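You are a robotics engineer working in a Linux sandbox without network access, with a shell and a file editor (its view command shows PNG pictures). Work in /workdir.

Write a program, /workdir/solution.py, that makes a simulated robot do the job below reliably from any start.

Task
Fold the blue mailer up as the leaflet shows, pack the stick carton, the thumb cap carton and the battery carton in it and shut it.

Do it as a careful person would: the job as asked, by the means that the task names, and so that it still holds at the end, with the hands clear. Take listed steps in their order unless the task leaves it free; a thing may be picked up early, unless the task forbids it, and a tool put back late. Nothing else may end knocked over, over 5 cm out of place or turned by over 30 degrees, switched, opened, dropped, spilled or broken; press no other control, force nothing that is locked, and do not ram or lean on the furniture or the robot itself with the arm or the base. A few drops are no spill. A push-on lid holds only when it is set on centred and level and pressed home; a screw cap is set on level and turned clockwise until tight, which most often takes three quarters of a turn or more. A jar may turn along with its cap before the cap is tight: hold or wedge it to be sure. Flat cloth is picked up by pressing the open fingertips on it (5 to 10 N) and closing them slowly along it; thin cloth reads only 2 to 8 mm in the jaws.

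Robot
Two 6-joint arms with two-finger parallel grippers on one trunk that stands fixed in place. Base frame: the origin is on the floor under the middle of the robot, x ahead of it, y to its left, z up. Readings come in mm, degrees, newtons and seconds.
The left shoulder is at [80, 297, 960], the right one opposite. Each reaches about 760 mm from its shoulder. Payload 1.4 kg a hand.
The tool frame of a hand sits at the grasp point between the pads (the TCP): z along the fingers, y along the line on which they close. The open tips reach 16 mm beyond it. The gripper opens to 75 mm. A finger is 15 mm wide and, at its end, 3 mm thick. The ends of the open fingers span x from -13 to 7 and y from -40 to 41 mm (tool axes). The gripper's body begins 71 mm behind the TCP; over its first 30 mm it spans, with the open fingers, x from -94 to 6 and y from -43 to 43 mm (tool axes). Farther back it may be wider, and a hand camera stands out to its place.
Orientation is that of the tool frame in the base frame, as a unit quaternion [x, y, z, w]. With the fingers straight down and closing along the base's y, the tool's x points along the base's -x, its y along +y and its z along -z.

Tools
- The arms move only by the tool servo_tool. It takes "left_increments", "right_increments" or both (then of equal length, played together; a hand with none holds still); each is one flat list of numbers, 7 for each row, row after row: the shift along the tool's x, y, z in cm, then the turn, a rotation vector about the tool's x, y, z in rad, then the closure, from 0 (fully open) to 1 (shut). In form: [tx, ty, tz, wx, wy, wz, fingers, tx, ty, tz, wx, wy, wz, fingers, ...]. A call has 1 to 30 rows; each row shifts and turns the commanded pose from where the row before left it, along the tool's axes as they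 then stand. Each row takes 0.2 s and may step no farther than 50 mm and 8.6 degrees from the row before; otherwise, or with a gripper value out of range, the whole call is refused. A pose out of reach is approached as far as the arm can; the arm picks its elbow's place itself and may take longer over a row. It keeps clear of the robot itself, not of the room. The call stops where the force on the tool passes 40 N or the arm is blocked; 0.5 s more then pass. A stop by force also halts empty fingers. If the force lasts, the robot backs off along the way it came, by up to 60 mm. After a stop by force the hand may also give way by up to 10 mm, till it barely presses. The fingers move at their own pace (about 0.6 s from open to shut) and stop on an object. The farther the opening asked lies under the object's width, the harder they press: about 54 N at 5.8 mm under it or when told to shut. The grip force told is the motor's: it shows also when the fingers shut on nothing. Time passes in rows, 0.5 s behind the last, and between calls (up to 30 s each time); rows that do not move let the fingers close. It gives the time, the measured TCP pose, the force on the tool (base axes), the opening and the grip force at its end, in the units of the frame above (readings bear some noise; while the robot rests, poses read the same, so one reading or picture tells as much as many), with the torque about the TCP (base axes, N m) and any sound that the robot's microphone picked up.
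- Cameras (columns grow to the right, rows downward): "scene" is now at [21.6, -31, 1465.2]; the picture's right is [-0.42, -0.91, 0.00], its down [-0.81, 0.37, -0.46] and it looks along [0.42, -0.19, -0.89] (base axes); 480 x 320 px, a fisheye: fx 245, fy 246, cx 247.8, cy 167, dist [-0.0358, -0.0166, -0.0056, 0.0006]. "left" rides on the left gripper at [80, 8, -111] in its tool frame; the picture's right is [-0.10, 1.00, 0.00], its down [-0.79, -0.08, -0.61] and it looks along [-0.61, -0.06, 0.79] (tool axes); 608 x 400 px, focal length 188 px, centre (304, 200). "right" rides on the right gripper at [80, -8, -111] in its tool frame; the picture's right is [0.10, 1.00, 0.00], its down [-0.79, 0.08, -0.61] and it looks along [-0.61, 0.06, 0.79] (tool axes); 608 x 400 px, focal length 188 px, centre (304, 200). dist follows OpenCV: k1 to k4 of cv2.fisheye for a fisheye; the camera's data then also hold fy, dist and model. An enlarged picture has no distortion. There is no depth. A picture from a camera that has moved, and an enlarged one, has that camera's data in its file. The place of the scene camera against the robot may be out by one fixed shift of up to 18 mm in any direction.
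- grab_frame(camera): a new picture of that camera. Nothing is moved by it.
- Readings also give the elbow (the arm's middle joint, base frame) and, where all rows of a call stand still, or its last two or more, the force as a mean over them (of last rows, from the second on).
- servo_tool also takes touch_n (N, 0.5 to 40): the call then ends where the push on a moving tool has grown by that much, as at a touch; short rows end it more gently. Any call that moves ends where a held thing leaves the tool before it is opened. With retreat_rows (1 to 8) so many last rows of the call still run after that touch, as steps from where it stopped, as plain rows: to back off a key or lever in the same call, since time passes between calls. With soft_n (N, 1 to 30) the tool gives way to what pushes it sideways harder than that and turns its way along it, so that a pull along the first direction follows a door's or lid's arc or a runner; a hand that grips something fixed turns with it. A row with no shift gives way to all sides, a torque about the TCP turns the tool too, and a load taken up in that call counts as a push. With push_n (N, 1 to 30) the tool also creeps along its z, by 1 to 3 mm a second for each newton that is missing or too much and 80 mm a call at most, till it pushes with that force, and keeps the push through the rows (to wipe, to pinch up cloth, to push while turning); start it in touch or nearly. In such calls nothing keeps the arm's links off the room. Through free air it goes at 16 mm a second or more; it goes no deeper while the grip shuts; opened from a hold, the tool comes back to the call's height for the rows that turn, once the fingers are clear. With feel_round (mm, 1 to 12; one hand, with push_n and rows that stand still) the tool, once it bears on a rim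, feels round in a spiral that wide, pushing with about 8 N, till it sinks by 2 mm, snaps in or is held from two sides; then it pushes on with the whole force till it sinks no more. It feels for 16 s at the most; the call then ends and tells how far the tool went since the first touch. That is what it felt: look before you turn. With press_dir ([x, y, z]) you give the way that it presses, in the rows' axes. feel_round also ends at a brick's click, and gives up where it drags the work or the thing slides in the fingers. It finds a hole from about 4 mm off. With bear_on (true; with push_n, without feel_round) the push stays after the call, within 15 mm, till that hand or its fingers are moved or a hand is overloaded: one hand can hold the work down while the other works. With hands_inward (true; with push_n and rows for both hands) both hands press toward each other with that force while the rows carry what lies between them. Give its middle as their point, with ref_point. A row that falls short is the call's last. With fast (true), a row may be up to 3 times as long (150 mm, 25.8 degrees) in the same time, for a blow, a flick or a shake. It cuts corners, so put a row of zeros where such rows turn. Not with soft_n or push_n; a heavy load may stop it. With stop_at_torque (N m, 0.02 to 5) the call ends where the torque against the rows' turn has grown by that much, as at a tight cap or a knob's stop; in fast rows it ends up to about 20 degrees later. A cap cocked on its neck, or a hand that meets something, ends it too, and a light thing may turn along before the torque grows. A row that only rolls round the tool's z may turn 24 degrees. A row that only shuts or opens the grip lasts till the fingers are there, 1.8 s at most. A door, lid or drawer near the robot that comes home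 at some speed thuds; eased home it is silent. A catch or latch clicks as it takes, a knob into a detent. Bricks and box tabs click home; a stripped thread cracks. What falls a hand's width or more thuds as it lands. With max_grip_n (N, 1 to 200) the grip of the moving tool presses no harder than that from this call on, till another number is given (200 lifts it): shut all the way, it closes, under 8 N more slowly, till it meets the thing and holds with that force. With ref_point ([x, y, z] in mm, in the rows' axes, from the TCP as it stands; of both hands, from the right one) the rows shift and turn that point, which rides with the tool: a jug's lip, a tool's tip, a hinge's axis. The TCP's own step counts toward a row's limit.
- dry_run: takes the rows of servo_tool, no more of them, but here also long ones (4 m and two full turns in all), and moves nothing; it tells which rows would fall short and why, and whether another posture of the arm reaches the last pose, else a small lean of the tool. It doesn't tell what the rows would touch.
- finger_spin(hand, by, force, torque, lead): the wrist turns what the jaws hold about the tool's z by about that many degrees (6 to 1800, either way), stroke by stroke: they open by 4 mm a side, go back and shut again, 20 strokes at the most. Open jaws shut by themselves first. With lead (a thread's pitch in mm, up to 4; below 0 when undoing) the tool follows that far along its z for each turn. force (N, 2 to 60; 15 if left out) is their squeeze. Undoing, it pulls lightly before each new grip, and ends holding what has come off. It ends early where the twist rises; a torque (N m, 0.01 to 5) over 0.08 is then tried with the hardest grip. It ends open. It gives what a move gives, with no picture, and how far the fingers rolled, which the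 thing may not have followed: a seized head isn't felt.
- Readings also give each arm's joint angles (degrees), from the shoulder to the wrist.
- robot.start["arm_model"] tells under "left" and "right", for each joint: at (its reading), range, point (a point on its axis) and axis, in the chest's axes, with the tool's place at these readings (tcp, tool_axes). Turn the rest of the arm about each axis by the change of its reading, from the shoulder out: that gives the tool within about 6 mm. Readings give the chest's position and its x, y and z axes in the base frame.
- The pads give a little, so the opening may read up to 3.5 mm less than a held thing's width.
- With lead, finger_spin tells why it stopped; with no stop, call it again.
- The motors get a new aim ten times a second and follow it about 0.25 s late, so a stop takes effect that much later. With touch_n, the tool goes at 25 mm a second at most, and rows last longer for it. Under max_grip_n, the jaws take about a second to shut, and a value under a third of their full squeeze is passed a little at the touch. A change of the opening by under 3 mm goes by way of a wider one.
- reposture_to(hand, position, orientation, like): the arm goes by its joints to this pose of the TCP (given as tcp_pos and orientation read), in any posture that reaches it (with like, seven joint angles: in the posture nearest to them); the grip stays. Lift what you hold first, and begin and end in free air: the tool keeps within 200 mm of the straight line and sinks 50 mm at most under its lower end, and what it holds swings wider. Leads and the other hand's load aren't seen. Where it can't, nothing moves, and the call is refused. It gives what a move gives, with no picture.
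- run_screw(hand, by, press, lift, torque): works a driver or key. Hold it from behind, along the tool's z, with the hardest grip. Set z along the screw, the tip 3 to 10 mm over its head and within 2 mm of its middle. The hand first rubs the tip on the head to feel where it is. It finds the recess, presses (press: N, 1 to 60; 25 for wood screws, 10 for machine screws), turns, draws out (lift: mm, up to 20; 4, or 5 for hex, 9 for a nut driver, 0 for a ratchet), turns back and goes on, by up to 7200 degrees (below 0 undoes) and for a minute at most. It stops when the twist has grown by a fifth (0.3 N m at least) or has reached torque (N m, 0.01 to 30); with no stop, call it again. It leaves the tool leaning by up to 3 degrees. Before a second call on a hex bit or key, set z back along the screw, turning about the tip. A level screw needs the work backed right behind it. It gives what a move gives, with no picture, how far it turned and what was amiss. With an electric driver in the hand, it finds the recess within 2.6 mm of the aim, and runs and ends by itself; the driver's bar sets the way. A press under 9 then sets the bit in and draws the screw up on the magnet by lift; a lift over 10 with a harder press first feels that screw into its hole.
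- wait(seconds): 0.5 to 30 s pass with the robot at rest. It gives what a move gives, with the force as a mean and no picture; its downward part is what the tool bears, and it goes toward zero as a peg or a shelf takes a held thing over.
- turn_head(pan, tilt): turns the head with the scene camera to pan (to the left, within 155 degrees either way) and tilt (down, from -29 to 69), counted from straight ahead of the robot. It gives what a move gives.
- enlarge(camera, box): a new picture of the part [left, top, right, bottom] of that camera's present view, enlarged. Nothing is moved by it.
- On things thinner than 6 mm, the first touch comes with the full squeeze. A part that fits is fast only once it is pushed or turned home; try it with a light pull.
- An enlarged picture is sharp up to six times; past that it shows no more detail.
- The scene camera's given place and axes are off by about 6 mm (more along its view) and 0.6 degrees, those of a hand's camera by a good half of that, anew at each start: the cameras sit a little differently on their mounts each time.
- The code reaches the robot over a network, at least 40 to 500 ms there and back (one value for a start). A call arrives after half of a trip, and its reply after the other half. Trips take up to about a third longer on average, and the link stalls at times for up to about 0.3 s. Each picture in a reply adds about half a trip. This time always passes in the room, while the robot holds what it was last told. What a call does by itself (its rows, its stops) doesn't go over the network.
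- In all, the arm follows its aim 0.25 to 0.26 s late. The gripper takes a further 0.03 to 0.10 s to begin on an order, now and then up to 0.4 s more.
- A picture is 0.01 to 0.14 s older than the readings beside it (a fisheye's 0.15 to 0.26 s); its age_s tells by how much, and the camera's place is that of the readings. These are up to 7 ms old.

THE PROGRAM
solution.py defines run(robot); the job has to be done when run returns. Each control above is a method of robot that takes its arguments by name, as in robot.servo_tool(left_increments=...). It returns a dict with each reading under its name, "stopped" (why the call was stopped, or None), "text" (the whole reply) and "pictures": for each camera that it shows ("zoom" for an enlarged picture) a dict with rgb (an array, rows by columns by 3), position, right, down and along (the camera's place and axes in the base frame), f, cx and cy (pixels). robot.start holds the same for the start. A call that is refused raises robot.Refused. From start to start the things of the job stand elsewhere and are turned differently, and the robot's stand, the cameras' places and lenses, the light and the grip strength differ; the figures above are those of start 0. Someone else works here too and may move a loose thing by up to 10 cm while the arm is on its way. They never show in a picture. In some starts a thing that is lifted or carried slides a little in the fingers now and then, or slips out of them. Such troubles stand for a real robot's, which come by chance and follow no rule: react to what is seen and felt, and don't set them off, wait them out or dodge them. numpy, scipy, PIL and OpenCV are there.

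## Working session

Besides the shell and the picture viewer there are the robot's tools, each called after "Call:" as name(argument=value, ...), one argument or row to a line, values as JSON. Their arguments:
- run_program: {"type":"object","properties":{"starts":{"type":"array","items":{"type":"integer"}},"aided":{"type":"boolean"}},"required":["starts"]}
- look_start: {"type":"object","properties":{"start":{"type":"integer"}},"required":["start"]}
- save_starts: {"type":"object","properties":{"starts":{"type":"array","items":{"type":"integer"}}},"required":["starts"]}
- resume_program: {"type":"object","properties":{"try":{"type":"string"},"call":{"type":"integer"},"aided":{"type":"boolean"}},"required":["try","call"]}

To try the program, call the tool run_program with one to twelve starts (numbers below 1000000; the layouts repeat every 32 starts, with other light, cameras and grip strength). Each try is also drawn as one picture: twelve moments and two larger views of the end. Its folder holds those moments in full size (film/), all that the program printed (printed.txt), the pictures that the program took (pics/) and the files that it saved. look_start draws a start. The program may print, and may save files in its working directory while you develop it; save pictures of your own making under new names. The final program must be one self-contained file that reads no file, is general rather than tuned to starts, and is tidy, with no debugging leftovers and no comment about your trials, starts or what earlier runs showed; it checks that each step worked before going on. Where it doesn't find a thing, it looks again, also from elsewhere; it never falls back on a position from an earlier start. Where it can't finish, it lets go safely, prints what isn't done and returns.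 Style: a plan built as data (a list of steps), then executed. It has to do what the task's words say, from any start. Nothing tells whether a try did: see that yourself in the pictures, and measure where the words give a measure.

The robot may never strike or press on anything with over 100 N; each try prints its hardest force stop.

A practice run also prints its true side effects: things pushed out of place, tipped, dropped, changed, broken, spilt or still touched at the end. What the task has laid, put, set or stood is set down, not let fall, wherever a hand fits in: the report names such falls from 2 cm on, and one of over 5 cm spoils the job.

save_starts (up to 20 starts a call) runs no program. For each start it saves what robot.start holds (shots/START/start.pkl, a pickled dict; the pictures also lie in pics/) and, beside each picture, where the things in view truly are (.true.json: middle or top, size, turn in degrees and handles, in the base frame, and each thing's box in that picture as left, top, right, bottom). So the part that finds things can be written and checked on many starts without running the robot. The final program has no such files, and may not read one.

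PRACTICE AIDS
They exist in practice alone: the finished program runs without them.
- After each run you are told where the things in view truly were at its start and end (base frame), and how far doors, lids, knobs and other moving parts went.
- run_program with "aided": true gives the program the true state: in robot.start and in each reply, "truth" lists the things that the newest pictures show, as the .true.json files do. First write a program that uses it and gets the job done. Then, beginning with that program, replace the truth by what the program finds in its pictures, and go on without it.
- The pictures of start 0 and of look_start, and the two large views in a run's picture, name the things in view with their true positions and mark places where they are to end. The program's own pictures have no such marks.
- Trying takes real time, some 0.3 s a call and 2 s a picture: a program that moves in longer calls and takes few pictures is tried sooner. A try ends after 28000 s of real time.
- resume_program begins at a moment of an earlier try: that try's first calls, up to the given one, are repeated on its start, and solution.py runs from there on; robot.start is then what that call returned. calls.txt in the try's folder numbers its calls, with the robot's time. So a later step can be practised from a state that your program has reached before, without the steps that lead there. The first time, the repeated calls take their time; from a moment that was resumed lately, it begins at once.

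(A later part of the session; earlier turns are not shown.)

```bash
cd /workdir && cat src/p4* src/p5*
```

```text
# ------------------------------------------------------- hands at the work

ALONG, ACROSS = tool_axes(-Z, X), tool_axes(-Z, -Y)
HEEL = vec(7, 0, 16)
STILL = np.zeros(3)
FULL_GRIP = 200


def turned(R, **angles):
    """Tool axes turned about the mailer's axes, one after the other."""
    for axis, angle in angles.items():
        R = turn(np.eye(3)["xyz".index(axis)] * angle) @ R
    return R


class Hold:
    """A way of holding the mailer down: a pinch on a panel this thick or, with no thickness, a press."""

    def __init__(self, point, R, force, opening, thickness=0, touch=TIP, way=((0, 0, 100), (0, 0, 12))):
        self.point, self.R, self.force, self.touch = vec(point), R, force, vec(touch)
        self.opening, self.thickness, self.way = opening, thickness, [vec(shift) for shift in way]


class Hand:
    """One hand at work on the mailer. Poses are written for the right hand and mirrored for the left."""

    def __init__(self, job, name):
        self.job, self.name, self.side = job, name, SIDES[name]
        self.arm, self.hold, self.anchor = job.body.arms[name], None, None

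    @property
    def other(self):
        return self.job.left if self.side > 0 else self.job.right

    def aim(self, point, R, opening=0, force=STILL, touch=TIP):
        """The waypoint that puts the tool's point touch at a point of the mailer."""
        if self.side < 0:
            point, force = MIRROR @ vec(point), MIRROR @ vec(force)
            R, touch = MIRROR @ R * (1, -1, 1), vec(touch) * (1, -1, 1)
        box = self.anchor or self.job.box
        return Aim(box @ Frame(point, R) @ Frame(-vec(touch)), opening, box.R @ vec(force), touch)

    def go(self, aims, step=30, grip=None):
        self.job.body.move({self.name: aims}, step, grip)

    def reach(self, aims):
        """These waypoints, with a swing through the air to the first."""
        return self.arm.swing(aims[0]) + aims[1:]

    def miss(self):
        """How far the fingertips are from where they are to be, in the axes that poses are written in."""
        aim = self.arm.aim
        return (self.arm.tool(aim.touch) - aim.tool(aim.touch)) @ self.job.box.R * (self.side, 1, 1)

    def parking(self):
        return self.arm.swing(Aim(Frame((270, -400 * self.side, 970), tool_axes(-Z, -X))))

    def park(self):
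        self.release()
        way = self.parking()
        if np.linalg.norm(way[-1].tool.p - self.arm.aim.tool.p) > 0.1:
            self.go(way)
        if not self.arm.sure:
            self.job.body.find_command(self.name)

    def free(self):
        """Let go, and be ready for exact work."""
        self.release()
        if not self.arm.sure:
            self.park()

    def holding(self, force=0, shift=STILL, opening=None, **angles):
        hold = self.hold
        if opening is None:
            opening = 0 if hold.thickness else hold.opening
        return self.aim(hold.point + shift, turned(hold.R, **angles), opening, -force * Z, hold.touch)

    def pinches(self, thickness=BOARD):
        return thickness - 2.2 < self.arm.opening < thickness + 2.5

    def begin(self, hold):
        self.hold, self.anchor = hold, self.job.box

    def take(self, hold):
        """Take this hold, unless the hand has it, and bear down."""
        if self.hold is not hold:
            self.free()
            self.begin(hold)
            way = self.reach([self.holding(0, shift, hold.opening) for shift in hold.way])
            if hold.thickness:
                way += [self.holding(opening=hold.opening).slowly(10)]
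                way += [self.holding(opening=width) for width in (25, 12, 0, 0, 0)]
            else:
                way += [self.holding(2).slowly(), self.holding(5)]
            self.go(way, grip=FULL_GRIP)
        self.bear_down()

    def relieve(self, hold, doubts=()):
        """Have the other hand take this hold, so that this hand is free."""
        self.other.take(hold)
        if self.hold:
            self.free()
            self.job.look(doubts)

    def bear_down(self):
        if self.hold.thickness and not self.pinches(self.hold.thickness):
            self.release()
            raise Failed("the fingers have not got the card")
        self.go([self.holding(self.hold.force)])
        if not self.hold.thickness and self.miss()[2] < -20:
            self.release()
            raise Failed("the fingertips have slid off the card")

    def release(self):
        if self.hold:
            opening = self.hold.thickness + 22 if self.hold.thickness else None
            way = [self.holding()] * 2 + [self.holding(opening=opening)] * 3 * bool(opening)
            way += [self.holding(0, shift, opening) for shift in self.hold.way[::-1]]
            self.hold = self.anchor = None
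            self.go(way, grip=FULL_GRIP)

    def follow(self, box):
        """Tie the hold to where the mailer is seen, keeping the spot of the panel that the fingers are on."""
        self.anchor = box
        aim = self.holding()
        offset = self.arm.tool(aim.touch) - aim.tool(aim.touch)
        offset[2] = np.clip(offset[2], 0, 8) if self.hold.thickness else 0
        if self.hold.thickness:
            offset -= aim.tool.R[:, 1] * (offset @ aim.tool.R[:, 1])
        self.anchor = Frame(box.p + offset, box.R)

    def back_off(self):
        """After a step that went wrong: open a little, draw back along the fingers and rise."""
        self.hold = self.anchor = None
        tool = self.arm.tool
        if tool.p[2] > self.job.table.height + 200:
            return
        here = Aim(tool, min(OPENING, self.arm.opening + 14))
        back = here.shifted(-50 * tool.R[:, 2])
        self.go([here] * 3 + [back.slowly(12), back.shifted(Z * 70)], grip=FULL_GRIP)


class Job:
    """The robot and what it knows of the table, the mailer and the cartons."""

    def __init__(self, robot):
        self.body = Body(robot)
        self.right, self.left = Hand(self, "right"), Hand(self, "left")
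        self.hands = (self.right, self.left)
        self.table, self.box, self.home = Table(USUAL_TABLE), None, STILL
        self.angles = dict.fromkeys(PANELS, 0.0)
        self.cartons = [Carton("stick carton", "orange", (62, 36, 17)),
                        Carton("thumb cap carton", "green", (52, 40, 16)),
                        Carton("battery carton", "white", (56, 36, 16))]
        self.packed, self.carried, self.curled = [], None, set()
        self.work_area, self.backdrop, self.head_poses = None, None, itertools.cycle(HEAD_POSES)

    def together(self, way, step=30):
        self.body.move({hand.name: way(hand) for hand in self.hands}, step)

    def station(self, x, y, from_front, from_right):
        """A place for the mailer: this far from the robot, or as much farther as the table's edges ask for."""
        return level_frame(max(x + self.home[0], self.table.front + from_front),
                           max(y + self.home[1], self.table.right + from_right), self.table.height, -90)

    def is_at(self, station, reach, angle):
        return (np.linalg.norm(self.box.p - station.p) < reach
                and abs(turn_of(self.box.R @ station.R.T)[2]) < angle)

    def look_at_blank(self):
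        """Find the flat blank. Its known size and its lying level correct the head's camera."""
        for attempt in range(3):
            if attempt or self.box is None:
                self.box = self.table.find_blank(self.body.picture("scene"))
            if self.box is not None:
                view = self.body.close_up(self.box((0, 60, 0)), 290)
                seen, _, count = fit_flat(view, self.box)
                if count > 250:
                    self.box = level_frame(*seen.p[:2], self.table.height, heading(seen.R[:, 0]))
                    self.body.correct_head(self.box @ seen.inverse())
                    view.frame = self.box @ seen.inverse() @ view.frame
                    self.backdrop = view.as_backdrop(self.box)
                    return
        raise Failed("the flat blank is not in sight")

    def look(self, doubts=(), others=()):
        """See where the mailer stands and how the panels named in doubts, each with its range, are folded."""
        view = self.body.close_up(self.box((0, 40, 40)), 250)
        self.box, self.angles = fit_mailer([(view, view.card(self.backdrop)), *others], self.box, self.angles,
                                           dict(doubts))
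        for hand in self.hands:
            if hand.hold:
                hand.follow(self.box)

    def look_for(self, carton):
        """Find a carton on the table."""
        near = self.table.find_carton(self.body.picture("scene"), carton)
        carton.frame = None if near is None else carton.fit(self.body.close_up(near, 130), near)
        for place in LOOKOUTS:
            if carton.frame is None:
                self.right.go(self.right.reach([Aim(Frame(place, tool_axes(lean(20, 25), -X)))] * 2))
                view = self.body.picture("right")
                near = self.table.find_carton(view, carton)
                carton.frame = None if near is None else carton.fit(view, near)
                self.right.park()
        if carton.frame is None:
            raise Failed(f"the {carton.name} is not in sight")


USUAL_TABLE = 740.0
HEAD_POSES = ((3, 62), (3, 56), (25, 58), (-20, 58))
LOOKOUTS = ((470, -170, 930), (560, -90, 930), (380, -250, 930))


# ---------------------------------------------------- looking and laying out

def flat_station(job):
    """The front wall's edge is to lie well on the table or well beyond its edge, so that a fingertip gets at it."""
    return job.station(372, 50, 62 if job.table.front > 270 else 150, 205)


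def tilt_station(job):
    return job.station(352, 60, -20, 205)


def front_station(job):
    return job.station(392, 50, 55, 205)


def work_station(job):
    return job.station(408, 15, 55, 150)


def packing_station(job):
    return job.station(413, 100, 70, 215) @ Frame(R=turn(Z * 22))


def closing_station(job):
    return job.station(398, 15, 42, 130)


def survey(job):
    for hand in job.hands:
        hand.park()
    job.body.face(*next(job.head_poses))
    job.look_at_blank()
    job.table.measure(job.body.picture("scene"))


def calibrate_hands(job, outlooks):
    """Let each hand's camera see the blank from several poses."""
    for hand in job.hands:
        for pose in outlooks:
            aim = outlook(hand.arm, job.box, *pose)
            if aim:
                hand.go(hand.reach([aim, aim]))
                sight_blank(job.body, hand.arm, job.box)
        hand.park()
    job.home = np.mean([hand.arm.tool.p - hand.arm.reading.p for hand in job.hands], axis=0)


def calibrated(job):
    """The blank has stayed where it was, and both hands have seen it."""
    before = job.box
    job.look_at_blank()
    if not job.is_at(before, 3, 1):
        for hand in job.hands:
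            hand.arm.sightings = [seen for seen in hand.arm.sightings if seen[0] is not before]
        return False
    return all(sum(seen[0] is before for seen in hand.arm.sightings) >= 2 for hand in job.hands)


def slide_blank(job):
    """Press a fingertip of each hand on the blank, and slide and turn it toward its place, stroke by stroke."""
    goal = flat_station(job)
    for _ in range(7):
        if job.is_at(goal, 12, 3):
            return
        start = job.box
        end = start.toward(goal, min(1, 50 / (abs(turn_of(goal.R @ start.R.T)[2]) + 1e-6)))
        middle = start.toward(end, 0.5)

        def touching(hand, share, force=0, up=0, pull=0):
            spot = middle.inverse()(middle((0, 30, BOARD)) - 100 * hand.side * Y)
            point, way = start.toward(end, share)(spot) + up * Z, end(spot) - start(spot)
            out = (point - shoulder(hand.name)) * (1, 1, 0)
            R = tool_axes(lean(heading(out), np.interp(np.linalg.norm(out), (300, 650), (5, 42))), -out)
            push = pull * way / max(10, np.linalg.norm(way)) - force * Z
            return Aim(Frame(point, R) @ Frame(-HEEL), 0, push, HEEL)

        job.together(lambda hand: hand.reach([touching(hand, 0, up=70), touching(hand, 0, up=12)])
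                     + [touching(hand, 0, 1).slowly()] + [touching(hand, 0, 7)] * 2)
        job.together(lambda hand: [touching(hand, share, 7, pull=3) for share in np.linspace(0, 1, 8)]
                     + [touching(hand, 1, 7, pull=3), touching(hand, 1, 7), touching(hand, 1)], step=12)
        job.together(lambda hand: [touching(hand, 1, up=10), touching(hand, 1, up=70)])
        job.together(Hand.parking)
        job.box = end
        job.look_at_blank()


# ----------------------------------------------------------------- cartons

PAD = vec(0, 0, 9)
CARTON_GRIP = 20
LEANING = {"lid": (-45, 30)}
BEDS = (vec(-27, 2, 3), vec(27, 2, 3), vec(0, 2, 20))


def distance(point):
    return np.linalg.norm((point - shoulder("right"))[:2])


def carton_grip(frame, pitch, opening=0, up=0):
    """The fingers across a carton, the hand leaning by pitch toward the carton's +x end."""
    return Aim(frame @ Frame((0, 0, 12 + up), turned(ALONG, y=pitch)) @ Frame(-PAD), opening, touch=PAD)


def pitches(arm, frame, up):
    """The leans at which the arm reaches a carton that lies so, and can raise it."""
    return [pitch for pitch in (*range(-10, 45, 5), 44, 47)
            if arm.margin([carton_grip(frame, pitch), carton_grip(frame, pitch, up=up)]) > 5]


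def grips(arm, frame):
    """The ways of taking a carton that lies so: by which of its ends the hand stands, and its lean."""
    return [(end, pitch) for end in (0, 180) for pitch in pitches(arm, frame @ Frame(R=turn(Z * end)), 50)]


def choose_grip(takes, puts):
    """The best pair of a way of taking and a lean for setting down; they may differ a little."""
    options = [(3 * abs(put - pitch) + abs(pitch - 27), end, pitch, put) for end, pitch in takes for put in puts
               if abs(put - pitch) <= 17]
    return min(options)[1:] if options else None


def pick_up(job, carton, end, pitch):
    hand = job.right

    def grip(opening, up=0):
        return carton_grip(carton.frame @ Frame(R=turn(Z * end)), pitch, opening, up)

    wide = carton.size[1] + 26
    hand.go(hand.reach([grip(wide, 50)] * 2), grip=FULL_GRIP)
    look_again(job, carton)
    hand.go([grip(wide, 25), grip(wide).slowly(8)])
    hand.go([grip(0)] * 6, grip=CARTON_GRIP)
    if abs(hand.arm.opening - carton.size[2]) < 4:
        across = carton.frame.R[:, 1] * np.sign(carton.frame.R[:, 1] @ (0.5, 1, 0))
        over = grip(OPENING, 20).shifted(55 * across)
        hand.go([grip(OPENING)] * 4 + [grip(OPENING, 20), over.slowly(8), over.shifted(40 * Z)], grip=FULL_GRIP)
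        raise Failed(f"the {carton.name} stood on its edge")
    check_held(hand, carton)
    job.carried = (carton, carton.frame @ Frame(R=turn(Z * end)), pitch)
    hand.go([grip(0, 40).slowly(15)])
    check_held(hand, carton)


def look_again(job, carton):
    """See with the hand's camera that the carton still lies where it did."""
    seen = carton.fit(job.body.picture("right"), carton.frame.p)
    if seen is None or np.linalg.norm(seen.p - carton.frame.p) > 15:
        raise Failed(f"the {carton.name} is not where it was")
    carton.frame = level_frame(*seen.p, heading(carton.frame.R[:, 0])
                               + wrap(heading(seen.R[:, 0]) - heading(carton.frame.R[:, 0]), 180))


def check_held(hand, carton):
    if abs(hand.arm.opening - carton.size[1]) > 6:
        raise Failed(f"the {carton.name} is not in the fingers")


def work_area(job):
    """The cells of the table that the blank or a low hand will pass over."""
    stations = [job.box, flat_station(job), tilt_station(job)]
    area = job.table.under_blank([a.toward(b, share) for a, b in zip(stations, stations[1:])
                                  for share in np.linspace(0, 1, 30)])
    for station in (tilt_station(job), front_station(job), work_station(job)):
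        job.table.fill(area, station([(0, -110, 0), (340, -110, 0), (340, 62, 0), (0, 62, 0)]))
    return cv2.dilate(area, cv2.getStructuringElement(cv2.MORPH_ELLIPSE, (7, 7)))


def overlaps(job, area, carton, frame, grown=(0, 0)):
    return job.table.sample(area, frame(carton.footprint(grown))).any()


def under_others(job, carton):
    area = np.zeros(job.table.SHAPE, np.uint8)
    for other in job.cartons:
        if other is not carton and other not in job.packed:
            job.table.fill(area, other.frame(other.outline((6, 6))))
    return area


def lower(hand, carton, place, put, pitch):
    """Carry the carton to a place and lower it; if something else lies there, raise it again and give False."""
    above, down = (carton_grip(place, put, up=up) for up in (45, carton.size[0] / 2 * sin(abs(put - pitch))))
    hand.go(hand.reach([above]))
    check_held(hand, carton)
    hand.go([down.shifted(Z * 22), down.shifted(Z * 8).slowly(), down.slowly(2), down.shifted(STILL, -Z)])
    if hand.miss()[2] > 9:
        hand.go([above])
        return False
    return True


def leave(job, carton, place, put):
    """Open the fingers from a carton that stands on the table, and rise."""
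    hand, wide = job.right, carton.size[1] + 14
    carton.frame, job.carried = place, None
    hand.go([hand.arm.aim.opened(wide)] * 3 + [carton_grip(place, put, wide, 50)], grip=FULL_GRIP)


def put_back(job):
    """Set the carton that is being carried down where it was taken from."""
    hand, (carton, place, pitch) = job.right, job.carried
    job.carried = None
    check_held(hand, carton)
    x, _, z = job.box.inverse()(hand.arm.tool.p)
    if x < 200 and job.angles["back"]:
        risen = Aim(hand.arm.tool).shifted(Z * max(0, 112 - z))
        hand.go([risen.slowly(12), risen.shifted(job.box.R @ vec(205 - x, -20, 0))])
    lower(hand, carton, place, pitch, pitch)
    leave(job, carton, place, pitch)


def carry_aside(job, carton, within=np.inf):
    """Carry a carton to the nearest place out of the work's way; False if there is none to be reached."""
    hand, table = job.right, job.table
    takes, taken, barred = grips(hand.arm, carton.frame), under_others(job, carton), job.work_area | 1 - table.top
    spots = [vec(x, y, table.height) for x in np.arange(table.front + 40, 720, 6)
             for y in np.arange(table.right + 24, table.right + 200, 12)]
    for place in (level_frame(*spot, 180) for spot in sorted(spots, key=distance) if distance(spot) < within):
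        if takes and not overlaps(job, barred, carton, place) and not overlaps(job, taken, carton, place, (0, 16)):
            choice = choose_grip(takes, pitches(hand.arm, place, 45))
            if choice:
                break
    else:
        return False
    end, pitch, put = choice
    pick_up(job, carton, end, pitch)
    if lower(hand, carton, place, put, pitch):
        leave(job, carton, place, put)
    else:
        put_back(job)
    return True


def draw_near(job, carton, mailer):
    """Hook a finger over a carton that lies too far off to be gripped, and slide it nearer; False if it can't be."""
    hand, start = job.right, carton.frame
    out = heading(start.p - shoulder("right"))
    barred = under_others(job, carton) | mailer | 1 - job.table.top
    shifts = [length * vec(cos(out + aside), sin(out + aside), 0) for length in range(-50, -180, -15)
              for aside in (0, 15, -15, 30, -30, 45, 60)]
    for shift in shifts:
        if grips(hand.arm, Frame(start.p + 0.8 * shift, start.R)) and not any(
                overlaps(job, barred, carton, Frame(start.p + share * shift, start.R)) for share in (0.4, 0.7, 1)):
            break
    else:
        return False

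    def touching(beyond, tilt, share=0.0, force=0, up=0):
        outward = lean(out, 90)
        edge = (carton.size[:2] / 2 / np.maximum(np.abs(outward @ carton.frame.R)[:2], 0.01)).min()
        sunk = max(0, beyond) * cos(tilt + 13) / sin(tilt + 13)
        point = carton.frame.p + (edge + beyond) * outward + share * shift + Z * (carton.size[2] - sunk + up)
        return Aim(Frame(point, tool_axes(lean(out, tilt), lean(out - 90, 90))) @ Frame(-TIP), 0,
                   force * (0.4 * unit(shift) - Z))

    poses = [(beyond, tilt) for beyond in (15, -8, -16, -24) for tilt in range(42, 64, 3)
             if hand.arm.margin([touching(beyond, tilt), touching(beyond, tilt, up=45)]) > 4]
    if not poses:
        return False
    pose = poses[0]
    stroke = 1 if pose[0] > 0 else min(1, 45 / np.linalg.norm(shift))
    hand.go(hand.reach([touching(*pose, up=45)] * 2))
    look_again(job, carton)
    hand.go([touching(*pose, up=12), touching(*pose).slowly(), touching(*pose, 0, 3)]
            + [touching(*pose, share, 3).slowly(10) for share in (0.05, stroke)]
            + [touching(*pose, stroke)] * 2 + [touching(*pose, stroke - 0.05, up=55)])
    return True


def find_cartons(job):
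    """The cartons that are not packed yet, as they lie now, the nearest first."""
    for hand in job.hands:
        hand.park()
    cartons = [carton for carton in job.cartons if carton not in job.packed]
    for carton in cartons:
        job.look_for(carton)
    return sorted(cartons, key=lambda carton: distance(carton.frame.p))


def clear_cartons(job):
    """Move the cartons that are in the work's way to the side of the table."""
    job.work_area = work_area(job)
    core = cv2.erode(job.work_area, np.ones((5, 5)))
    for _ in range(12):
        cartons = find_cartons(job)
        misplaced = [carton for carton in cartons if overlaps(job, core, carton, carton.frame)]
        if not misplaced:
            return
        blank = job.table.under_blank([job.box])
        if not (any(carry_aside(job, carton) for carton in misplaced)
                or any(draw_near(job, carton, blank) for carton in misplaced if not grips(job.right.arm, carton.frame))
                or any(carry_aside(job, carton, distance(carton.frame.p) - 10) for carton in cartons)):
            break
    raise Failed("there is no room for the cartons")


def note_packed(job):
    """Count as packed each carton of whose colour a wide patch shows in the box's opening."""
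    job.right.park()
    job.look(LEANING)
    view = job.body.close_up(job.box((0, 0, 40)), 130)
    opening = job.box(np.moveaxis(np.mgrid[-76:77:2, -46:47:2, 72:73][..., 0], 0, -1))
    for carton in job.cartons:
        patch = cv2.blur(view.sample(np.float32(view.carton(carton.colour)), opening), (13, 13), borderType=0).max()
        if patch > 0.5 and carton not in job.packed:
            job.packed.append(carton)


def pack(job, number):
    """Set the nearest carton down on the next bed in the box."""
    hand, bed = job.right, BEDS[number]

    def place(pitch):
        return job.box @ level_frame(*bed + 1.5 * (pitch - 30) * Y, -90)

    if len(job.packed) > number:
        return
    for _ in range(4):
        carton = find_cartons(job)[0]
        choice = choose_grip(grips(hand.arm, carton.frame),
                             [put for put in (20, 25, 30, 35) if put in pitches(hand.arm, place(put), 92 - bed[2])])
        if choice:
            break
        box = np.zeros(job.table.SHAPE, np.uint8)
        job.table.fill(box, job.box([(-110, -70, 0), (110, -70, 0), (110, 70, 0), (-110, 70, 0)]))
        if not (carry_aside(job, carton) or draw_near(job, carton, box)):
            break
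    if not choice:
        raise Failed(f"the {carton.name} is out of reach")
    end, pitch, put = choice
    pick_up(job, carton, end, pitch)
    over = carton_grip(place(put), put, up=92 - bed[2])
    beside = over.shifted(job.box.R @ vec(205 - bed[0], -20, 0))
    hand.go(hand.reach([beside, over]))
    check_held(hand, carton)
    down = carton_grip(place(put), put, up=1 + carton.size[0] / 2 * sin(abs(put - pitch)))
    wide = carton.size[1] + 6
    hand.go([down.shifted(Z * 15).slowly(12), down.shifted(Z * 6).slowly(), down.slowly(2)])
    job.carried = None
    hand.go([down.opened(wide)] * 3 + [over.opened(wide).slowly(12), beside.opened(wide)], grip=FULL_GRIP)
    note_packed(job)
```

```bash
cd /workdir && cat src/p7* src/p1* src/dbg.py
```

```text
# ---------------------------------------------------------------- the plan

ATTEMPTS = 4


class Step:
    """One step of the plan.

    An action raises Failed if it sees or feels that it has not worked; check, if there is one, tests the outcome.
    Before another attempt, review takes a fresh look at whatever the failed one may have changed."""

    def __init__(self, name, action, check, review):
        self.name, self.action, self.check, self.review = name, action, check, review


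def make_plan(job):
    right, left = job.right, job.left

    def step(name, action, *arguments, check=None, review=lambda: None):
        return Step(name, lambda: action(job, *arguments), check, review)

    def fold(name, panel, least, action, *arguments, **doubts):
        return step(name, action, *arguments, check=lambda: job.angles[panel] >= least,
                    review=lambda: job.look({panel: (-30, 120), **doubts}))

    def roll(hand, hold, clicks):
        return step(f"roll the {hand.name} wall over", roll_side, hand, hold, check=lambda: job.body.clicks >= clicks,
                    review=lambda: job.look({f"{hand.name} {part}": (0, 110) for part in ("wall", "top", "inner")}))

    def packing(word, number):
        return step(f"pack the {word} carton", pack, number, check=lambda: len(job.packed) > number,
                    review=lambda: note_packed(job))

    return [
        step("find the blank", survey),
        step("calibrate the hands", calibrate_hands, OUTLOOKS[:4], check=lambda: calibrated(job)),
        step("clear the cartons away", clear_cartons),
        step("lay the blank square", slide_blank, check=lambda: job.is_at(flat_station(job), 20, 6),
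             review=job.look_at_blank),
        step("calibrate the hands at the work", calibrate_hands, OUTLOOKS, check=lambda: calibrated(job)),
        step("lift the front wall's edge", lift_front, review=job.look),
        step("raise the front wall", raise_front, review=lambda: review_front(job)),
        fold("fold the back wall up", "back", 52, fold_back),
        step("fold the front wall up", overfold_front, review=lambda: job.look({"back": (40, 95)})),
        *(fold(f"fold the {hand.name} {wall} ear in", f"{hand.name} {wall} ear", 55, fold_ear, hand, wall)
          for hand in (right, left) for wall in ("back", "front")),
        fold("loosen the left side flap", "left wall", 14, loosen_side, left, FRONT_END),
        step("set the back wall upright", raise_back, right,
             check=lambda: right.hold is BACK_EAR and job.angles["back"] >= 80,
             review=lambda: job.look({"back": (40, 100), "right back ear": (30, 120)})),
        roll(left, BACK_EAR, 1),
        fold("loosen the right side flap", "right wall", 14, loosen_side, right, SIDE_WALL),
        roll(right, SIDE_WALL, 2),
        step("open the box wide", open_wide, review=lambda: job.look(LEANING)),
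        step("stand the box for packing", stand_for_packing, check=lambda: job.is_at(packing_station(job), 20, 8),
             review=lambda: job.look(LEANING)),
        *(packing(word, number) for number, word in enumerate(("first", "second", "third"))),
        fold("fold the tuck flap", "tuck", 40, fold_tuck, **LEANING),
        *(fold(f"fold the {hand.name} wing", f"{hand.name} wing", 70, fold_wing, hand) for hand in (right, left)),
        step("tip the lid forward", tip_lid, check=lambda: lid_slope(job) >= 12, review=lambda: look_from_side(job)),
        step("shut the lid", shut_lid, check=lambda: lid_slope(job) >= 84, review=lambda: look_from_side(job)),
        step("take the hands away", lambda job: [hand.park() for hand in job.hands]),
    ]


def perform(job, step):
    """Try a step till its check passes; the reason if it never does."""
    for attempt in range(ATTEMPTS):
        try:
            for hand in job.hands:
                if not hand.hold:
                    hand.free()
            if attempt:
                step.review()
                if step.check and step.check():
                    return None
            step.action()
            if not step.check or step.check():
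                return None
            reason = "its check failed"
        except Failed as failure:
            reason = str(failure)
            recover(job, let_go=attempt > 0)
    return reason


def recover(job, let_go=False):
    """Bring the hands that hold nothing, or both, out of the work."""
    if job.carried:
        try:
            put_back(job)
        except Failed:
            pass
    for hand in job.hands:
        if let_go or not hand.hold or not (hand.hold.thickness and hand.pinches(hand.hold.thickness)):
            for action in (hand.release, hand.back_off, hand.park)[not let_go:]:
                try:
                    action()
                except Failed:
                    continue


def run(robot):
    job = Job(robot)
    plan = make_plan(job)
    for number, step in enumerate(plan):
        reason = perform(job, step)
        if reason:
            recover(job, let_go=True)
            print(f"Could not {step.name}: {reason}.")
            print("Not done:", ", ".join(later.name for later in plan[number:]))
            return
    print("The mailer is folded, packed and shut.")
# -------------------------------------------------------------------- arms

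STIFFNESS = np.radians([80, 80, 80, 15, 10, 10])
TRAIL = vec(0.22, 0.75, 0.45, 0.33, 0.45, 0.38)
SAG = vec(0, 0.1, 0.1, 0.45, 0.15, 0)


class Aim:
    """A waypoint: a tool frame, the opening and the force that the fingertips are to give."""

    def __init__(self, tool, opening=0.0, force=(0, 0, 0), touch=TIP, step=None):
        self.tool, self.opening, self.force = tool, float(opening), np.array(force, float)
        self.touch, self.step = np.array(touch, float), step

    def slowly(self, step=4):
        return Aim(self.tool, self.opening, self.force, self.touch, step)

    def toward(self, other, share):
        return Aim(self.tool.toward(other.tool, share), self.opening + share * (other.opening - self.opening),
                   self.force + share * (other.force - self.force), self.touch + share * (other.touch - self.touch))

    def shifted(self, shift, force=(0, 0, 0)):
        return Aim(Frame(self.tool.p + shift, self.tool.R), self.opening, force, self.touch)

    def opened(self, opening):
        return Aim(self.tool, opening, self.force, self.touch)


class Arm:
    """One arm: what it reads, what it was told, and how both differ from where it truly is."""

    def __init__(self, hand, reply):
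        self.hand = hand
        self.errors, self.sightings = np.zeros(18), []
        self.read(reply)
        self.settle()

    def read(self, reply):
        self.reading = Frame(reply[self.hand + "_tcp_pos"],
                             Rotation.from_quat(reply[self.hand + "_orientation"]).as_matrix())
        self.opening = reply[self.hand + "_grip_width"]
        self.force = vec(reply[self.hand + "_wrist_force"])

    def settle(self):
        """Take the measured pose as the commanded one, as the robot does after a stop."""
        self.command = self.reading
        self.aim = Aim(self.tool, getattr(self, "aim", self).opening)
        self.joints = solve_joints(self.hand, self.reading)[0]
        self.slack, self.sure = np.zeros(6), False

    def base_error(self, errors):
        pivot = shoulder(self.hand)
        return Frame(pivot + errors[:3], turn(errors[3:6])) @ Frame(-pivot)

    def true_tool(self, reading, errors):
        q = solve_joints(self.hand, reading)[0]
        q = q + errors[6:12] + SAG * gravity_torques(*chain(self.hand, q))
        return self.base_error(errors) @ chain(self.hand, q)[0]

    def mount_error(self, errors):
        return Frame(errors[12:15], turn(errors[15:18]))

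    @property
    def tool(self):
        return self.true_tool(self.reading, self.errors)

    def camera_error(self):
        return self.tool @ self.mount_error(self.errors) @ self.reading.inverse()

    def joints_for(self, tool):
        q, margin = solve_joints(self.hand, self.base_error(self.errors).inverse() @ tool)
        return q - self.errors[6:12] - SAG * gravity_torques(*chain(self.hand, q)), margin

    def margin(self, aims):
        room = []
        for aim in aims:
            q, margin = self.joints_for(aim.tool)
            tool = chain(self.hand, q)[0]
            room.append(min(solve_joints(self.hand, tool)[1], chest_clearance(tool)) if margin > 0 else margin)
        return min(room)

    def swing(self, aim):
        """Waypoints to an aim along a straight line of the joints."""
        start, end = (solve_joints(self.hand, a.tool)[0] for a in (self.aim, aim))
        count = int(np.abs(end - start).max() / 6) + 1
        return [Aim(chain(self.hand, start + (end - start) * i / count)[0], aim.opening, step=45)
                for i in range(1, count)] + [aim]

    def path(self, aims, usual):
        """The waypoints filled in so that no step is longer than step mm or 6 degrees."""
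        filled, last = [], self.aim
        for aim in aims:
            step = aim.step or usual
            length = max(np.linalg.norm(aim.tool.p - last.tool.p) / step,
                         np.linalg.norm(turn_of(last.tool.R.T @ aim.tool.R)) / (step / 5.5 if step > 33 else min(6, step / 3)),
                         np.linalg.norm(aim.force - last.force) / 5)
            count = max(1, int(np.ceil(length - 1e-6)))
            filled += [last.toward(aim, (i + 1) / count) for i in range(count)]
            last = aim
        return filled

    def rows_to(self, aim):
        """Servo rows to one waypoint, leading the joints by their friction and by the wanted force."""
        q = self.joints_for(aim.tool)[0]
        tool, points, axes = chain(self.hand, q)
        self.slack = np.clip(self.slack + 2 * (q - self.joints), -TRAIL, TRAIL)
        lead = joint_torques(points, axes, tool(aim.touch), aim.force) / STIFFNESS
        goal = chain(self.hand, q + self.slack + lead)[0]
        size = max(np.linalg.norm(goal.p - self.command.p) / 48,
                   np.linalg.norm(turn_of(self.command.R.T @ goal.R)) / 8.4)
        count, start, rows = max(1, int(np.ceil(size))), self.command, []
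        for i in range(count):
            following = start.toward(goal, (i + 1) / count)
            step = self.command.inverse() @ following
            rows.append([*step.p / 10, *np.radians(turn_of(step.R)), np.clip(1 - aim.opening / OPENING, 0, 1)])
            self.command = following
        self.aim, self.joints = aim, q
        return rows


class Body:
    """The robot with both arms and its cameras."""

    def __init__(self, robot):
        self.robot = robot
        self.arms = {hand: Arm(hand, robot.start) for hand in HANDS}
        self.head_error = Frame()
        self.gains = {camera: np.ones(3) for camera in ("scene", *HANDS)}
        self.reply, self.wide, self.clicks = robot.start, None, 0

    def ask(self, control, **arguments):
        try:
            return getattr(self.robot, control)(**arguments)
        except self.robot.Refused as refusal:
            self.settle()
            raise Failed(str(refusal))

    def call(self, control, **arguments):
        self.reply = self.ask(control, **arguments)
        self.clicks += "heard: click" in self.reply["text"]
        for arm in self.arms.values():
            arm.read(self.reply)

    def settle(self):
        for arm in self.arms.values():
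            arm.settle()

    def wait(self, seconds):
        self.call("wait", seconds=seconds)

    def move(self, ways, step=30, grip=None):
        """Play lists of waypoints together, one list for each hand named."""
        paths = {hand: self.arms[hand].path(aims, step) for hand, aims in ways.items()}
        for _ in range(6):
            aims = {hand: arm.aim for hand, arm in self.arms.items()}
            reached = self.play(paths, grip)
            if reached is None:
                return
            self.settle()
            if "left the tool" not in (self.reply["stopped"] or ""):
                break
            paths = {hand: paths[hand][reached:] or paths[hand][-1:] if hand in paths else [aims[hand]]
                     for hand in HANDS}
        raise Failed(self.reply["stopped"] or "a pose was out of reach")

    def play(self, paths, grip):
        """Send the rows of these paths; the number of the waypoint at which the robot stopped, if it did."""
        rows, owners = {hand: [] for hand in paths}, []
        for i in range(max(map(len, paths.values()))):
            for hand, path in paths.items():
                rows[hand] += self.arms[hand].rows_to(path[min(i, len(path) - 1)])
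            owners += [i] * (max(map(len, rows.values())) - len(owners))
            for played in rows.values():
                played += [[0] * 6 + played[-1][6:]] * (len(owners) - len(played))
        for first in range(0, len(owners), 30):
            self.call("servo_tool", **({"max_grip_n": grip} if grip else {}), **{
                hand + "_increments": [float(v) for row in played[first:first + 30] for v in row]
                for hand, played in rows.items()})
            if self.reply["stopped"] or "out of reach" in self.reply["text"]:
                row = re.search(r"row (\d+)", self.reply["stopped"] or self.reply["text"])
                return owners[min(first + int(row[1]) - 1, len(owners) - 1)] if row else 0
        return None

    def find_command(self, hand):
        """After a stop the commanded pose is known only roughly: come to rest from two sides and correct it."""
        arm, misses = self.arms[hand], []
        here = arm.aim
        for swing in (1.5, -1.5):
            aside = Aim(chain(hand, solve_joints(hand, here.tool)[0] + swing)[0], here.opening)
            self.move({hand: [aside, aside, here, here]})
            misses.append(arm.reading @ chain(hand, arm.joints)[0].inverse())
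        arm.command, arm.sure = misses[0].toward(misses[1], 0.5) @ arm.command, True

    def picture(self, camera):
        error = self.head_error if camera == "scene" else self.arms[camera].camera_error()
        return View(self.ask("grab_frame", camera=camera)["pictures"][camera], error, self.gains[camera])

    def balanced_picture(self, camera):
        """A picture of the blank, after which this camera's colours are balanced."""
        view = self.picture(camera)
        gain = view.card_gain()
        self.gains[camera] = self.gains[camera] * gain
        view.balance(gain)
        return view

    def face(self, pan, tilt):
        self.call("turn_head", pan=pan, tilt=tilt)
        self.wide = self.balanced_picture("scene")

    def close_up(self, point, radius):
        """An enlarged picture from the head of what lies within radius of a point."""
        middle = self.wide.project(point)
        half = self.wide.f * radius / np.linalg.norm(point - self.wide.frame.p)
        height, width = self.wide.rgb.shape[:2]
        box = np.clip(vec(middle - half, middle + half), 0, (width, height) * 2)
        data = self.ask("enlarge", camera="scene", box=[int(v) for v in box])["pictures"]["zoom"]
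        return View(data, self.head_error, self.gains["scene"])

    def correct_head(self, change):
        self.head_error = change @ self.head_error
        self.wide.frame = change @ self.wide.frame




# ================================================================== DEBUG
import pickle,base64,sys,zlib,types,copy,traceback,time as _time
np.set_printoptions(precision=0,suppress=True,linewidth=170)
_m=types.ModuleType('solmod'); sys.modules['solmod']=_m
for _k,_v in list(globals().items()):
    if isinstance(_v,type) and _v.__module__==Frame.__module__ and _v is not Frame: _v.__module__='solmod'; setattr(_m,_k,_v)
Frame.__module__='solmod'; _m.Frame=Frame
_out=open('log.txt','w'); _print=print
def print(*a,**k):
    _print(*a,**k,file=_out); _out.flush()
STATE=None; FIRST=None; STOP=None; LOUD=0; TRIES=None; EXTRA=None
def short(n): return ''.join(w[0] for w in n.split()).upper().replace('BM','')
CODE={'FW':'front','BW':'back','L':'lid','TF':'tuck'}
for _s in('left','right'):
    for _c,_n in(('FE','front ear'),('BE','back ear'),('OW','wall'),('WT','top'),('IW','inner'),('LW','wing')): CODE[_s[0].upper()+_c]=f'{_s} {_n}'
NAME={v:k for k,v in CODE.items()}; KNOWN={}; LAST={}
def tthing(name): return KNOWN.get(name)
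def tangles(full=False):
    o=[]
    for n,t in sorted(KNOWN.items()):
        if 'now' in t and (abs(t['now']-LAST.get(n,0))>3 or full and abs(t['now'])>3): o.append(f"{short(n)}={t['now']:.0f}"); LAST[n]=t['now']
    t=tthing('blue mailer')
    return (f"M({t['centre'][0]:.0f},{t['centre'][1]:.0f},{t['yaw']+90:.0f})"+(f" t{t['tilt']:.0f}" if t['tilt']>2 else '')+' ' if t else '')+' '.join(o)
class Spy:
    def __init__(s,r): s.r=r; s.Refused=r.Refused; s.start=r.start; s.n=0; s.see(r.start)
    def see(s,r): KNOWN.update({t['name']:t for t in r.get('truth') or []})
    def __getattr__(s,k):
        def f(**kw):
            s.n+=1; r=getattr(s.r,k)(**kw)
            for l in r.get('text','').splitlines():
                if k in('servo_tool','wait') and not l.startswith(('left_','right_','chest','head','time','stops so')) and 'joints allow' not in l and l.strip(): print('   >>',s.n,l[:120])
            s.see(r); return r
        return f
class _P(pickle.Pickler):
    def persistent_id(s,o):
        if isinstance(o,Spy): return 'spy'
        if isinstance(o,Hold): return [k for k,v in globals().items() if v is o][0]
class _U(pickle.Unpickler):
    def persistent_load(s,p): return SPY if p=='spy' else globals()[p]
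def save_state(job,i):
    import io
    b=job.body; keep=b.reply,b.wide; b.reply=None
    if b.wide: b.wide=copy.copy(b.wide); b.wide.rgb=np.zeros(b.wide.rgb.shape,np.uint8); b.wide.blue=None
    bd,hp=job.backdrop,job.head_poses; job.head_poses=None
    if bd: job.backdrop=copy.copy(bd); job.backdrop.rgb=cv2.imencode('.jpg',np.uint8(np.clip(bd.rgb,0,255)))[1]; job.backdrop.blue=None
    f=io.BytesIO(); _P(f).dump((job,SPY.n,i,DBG)); b.reply,b.wide=keep; job.backdrop,job.head_poses=bd,hp
    open(f'st_{i}.pkl','wb').write(zlib.compress(f.getvalue()))
DBG={'off':np.zeros(3)}
def box_err(job):
    t=tthing('blue mailer')
    if not t: return ''
    e=(job.box.p-DBG['off']-t['centre'])@job.box.R
    return f"e({e[0]:.0f},{e[1]:.0f},{wrap(heading(job.box.R[:,0])-t['yaw']):.0f})"
_look=Job.look
def look(job,doubts=(),*a,**k):
    r=_look(job,doubts,*a,**k)
    tr={CODE.get(short(n)):t['now'] for n,t in KNOWN.items() if 'now' in t}
    if LOUD>=1: print('    look',SPY.n,box_err(job),' '.join(f"{NAME[n]}={job.angles[n]:.0f}/{tr.get(n,np.nan):.0f}" for n in dict(doubts)))
    return r
Job.look=look
_blank=Job.look_at_blank
def look_at_blank(job):
    _blank(job); t=tthing('blue mailer')
    if t: DBG['off']=job.box.p-t['centre']
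Job.look_at_blank=look_at_blank
_go=Hand.go
_recover=recover
def recover(job,*a,**k):
    e=sys.exc_info()
    if e[1]: print('  ! failed',SPY.n,str(e[1])[:90],[f'{f.name}:{f.lineno}' for f in traceback.extract_tb(e[2])[1:] if f.name not in('<lambda>','go','move','look')][:3],tangles())
    _recover(job,*a,**k)
def run(robot):
    global SPY,ATTEMPTS
    import io
    SPY=Spy(robot); first=0; t0=_time.time()
    if TRIES: ATTEMPTS=TRIES
    if STATE and robot.start['time']>1:
        job,SPY.n,first,d=min((_U(io.BytesIO(zlib.decompress(base64.b64decode(s)))).load() for s in STATE),key=lambda s:sum(np.linalg.norm(a.reading.p-robot.start[h+'_tcp_pos']) for h,a in s[0].body.arms.items()))
        DBG.update(d); job.body.reply=robot.start; job.head_poses=itertools.cycle(HEAD_POSES)
        if job.backdrop: job.backdrop.rgb=np.float32(cv2.imdecode(job.backdrop.rgb,1))
        if FIRST is not None: first=FIRST
    else: job=Job(SPY)
    SPY.job=job
    if EXTRA: return EXTRA(job)
    for i,step in list(enumerate(make_plan(job)))[first:STOP]:
        save_state(job,i); chk=step.check
        def check():
            ok=chk()
            if not ok: print('  ! check',SPY.n,tangles())
            return ok
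        if chk: step.check=check
        reason=perform(job,step)
        if LOUD or reason: print(f'{i} {step.name[:26]} c{SPY.n} {_time.time()-t0:.0f}s',reason or '',tangles())
        if reason: _print(i,step.name,reason); return
    _print('END'); save_state(job,i+1); print('END',SPY.n,f'{_time.time()-t0:.0f}s',tangles(True))
SPLIT={}
def go(h,aims,*a,**k):
    f=sys._getframe(1).f_code.co_name; n=SPLIT.get(f)
    if not n: return _go3(h,f,aims,*a,**k)
    for i in range(0,len(aims),n): _go3(h,f,aims[i:i+n],*a,pic=True,**k)
def _go3(h,f,*a,pic=False,**k):
    _go(h,*a,**k)
    if pic or LOUD>=3 and h.job.box and f not in('park','release','calibrate_hands'): h.job.body.close_up((h.job.box((0,20,50))+h.arm.tool.p)/2,170); h.job.body.wait(0.5)
    if LOUD>=2 and h.job.box: print(f'      {SPY.n} {h.name[0]} {f}',h.job.box.inverse()(h.arm.aim.tool(h.arm.aim.touch))*(h.side,1,1) if pic else '',h.miss(),'F',h.arm.force@h.job.box.R*(h.side,1,1),f'w{h.arm.opening:.1f}',tangles())
Hand.go=go
```

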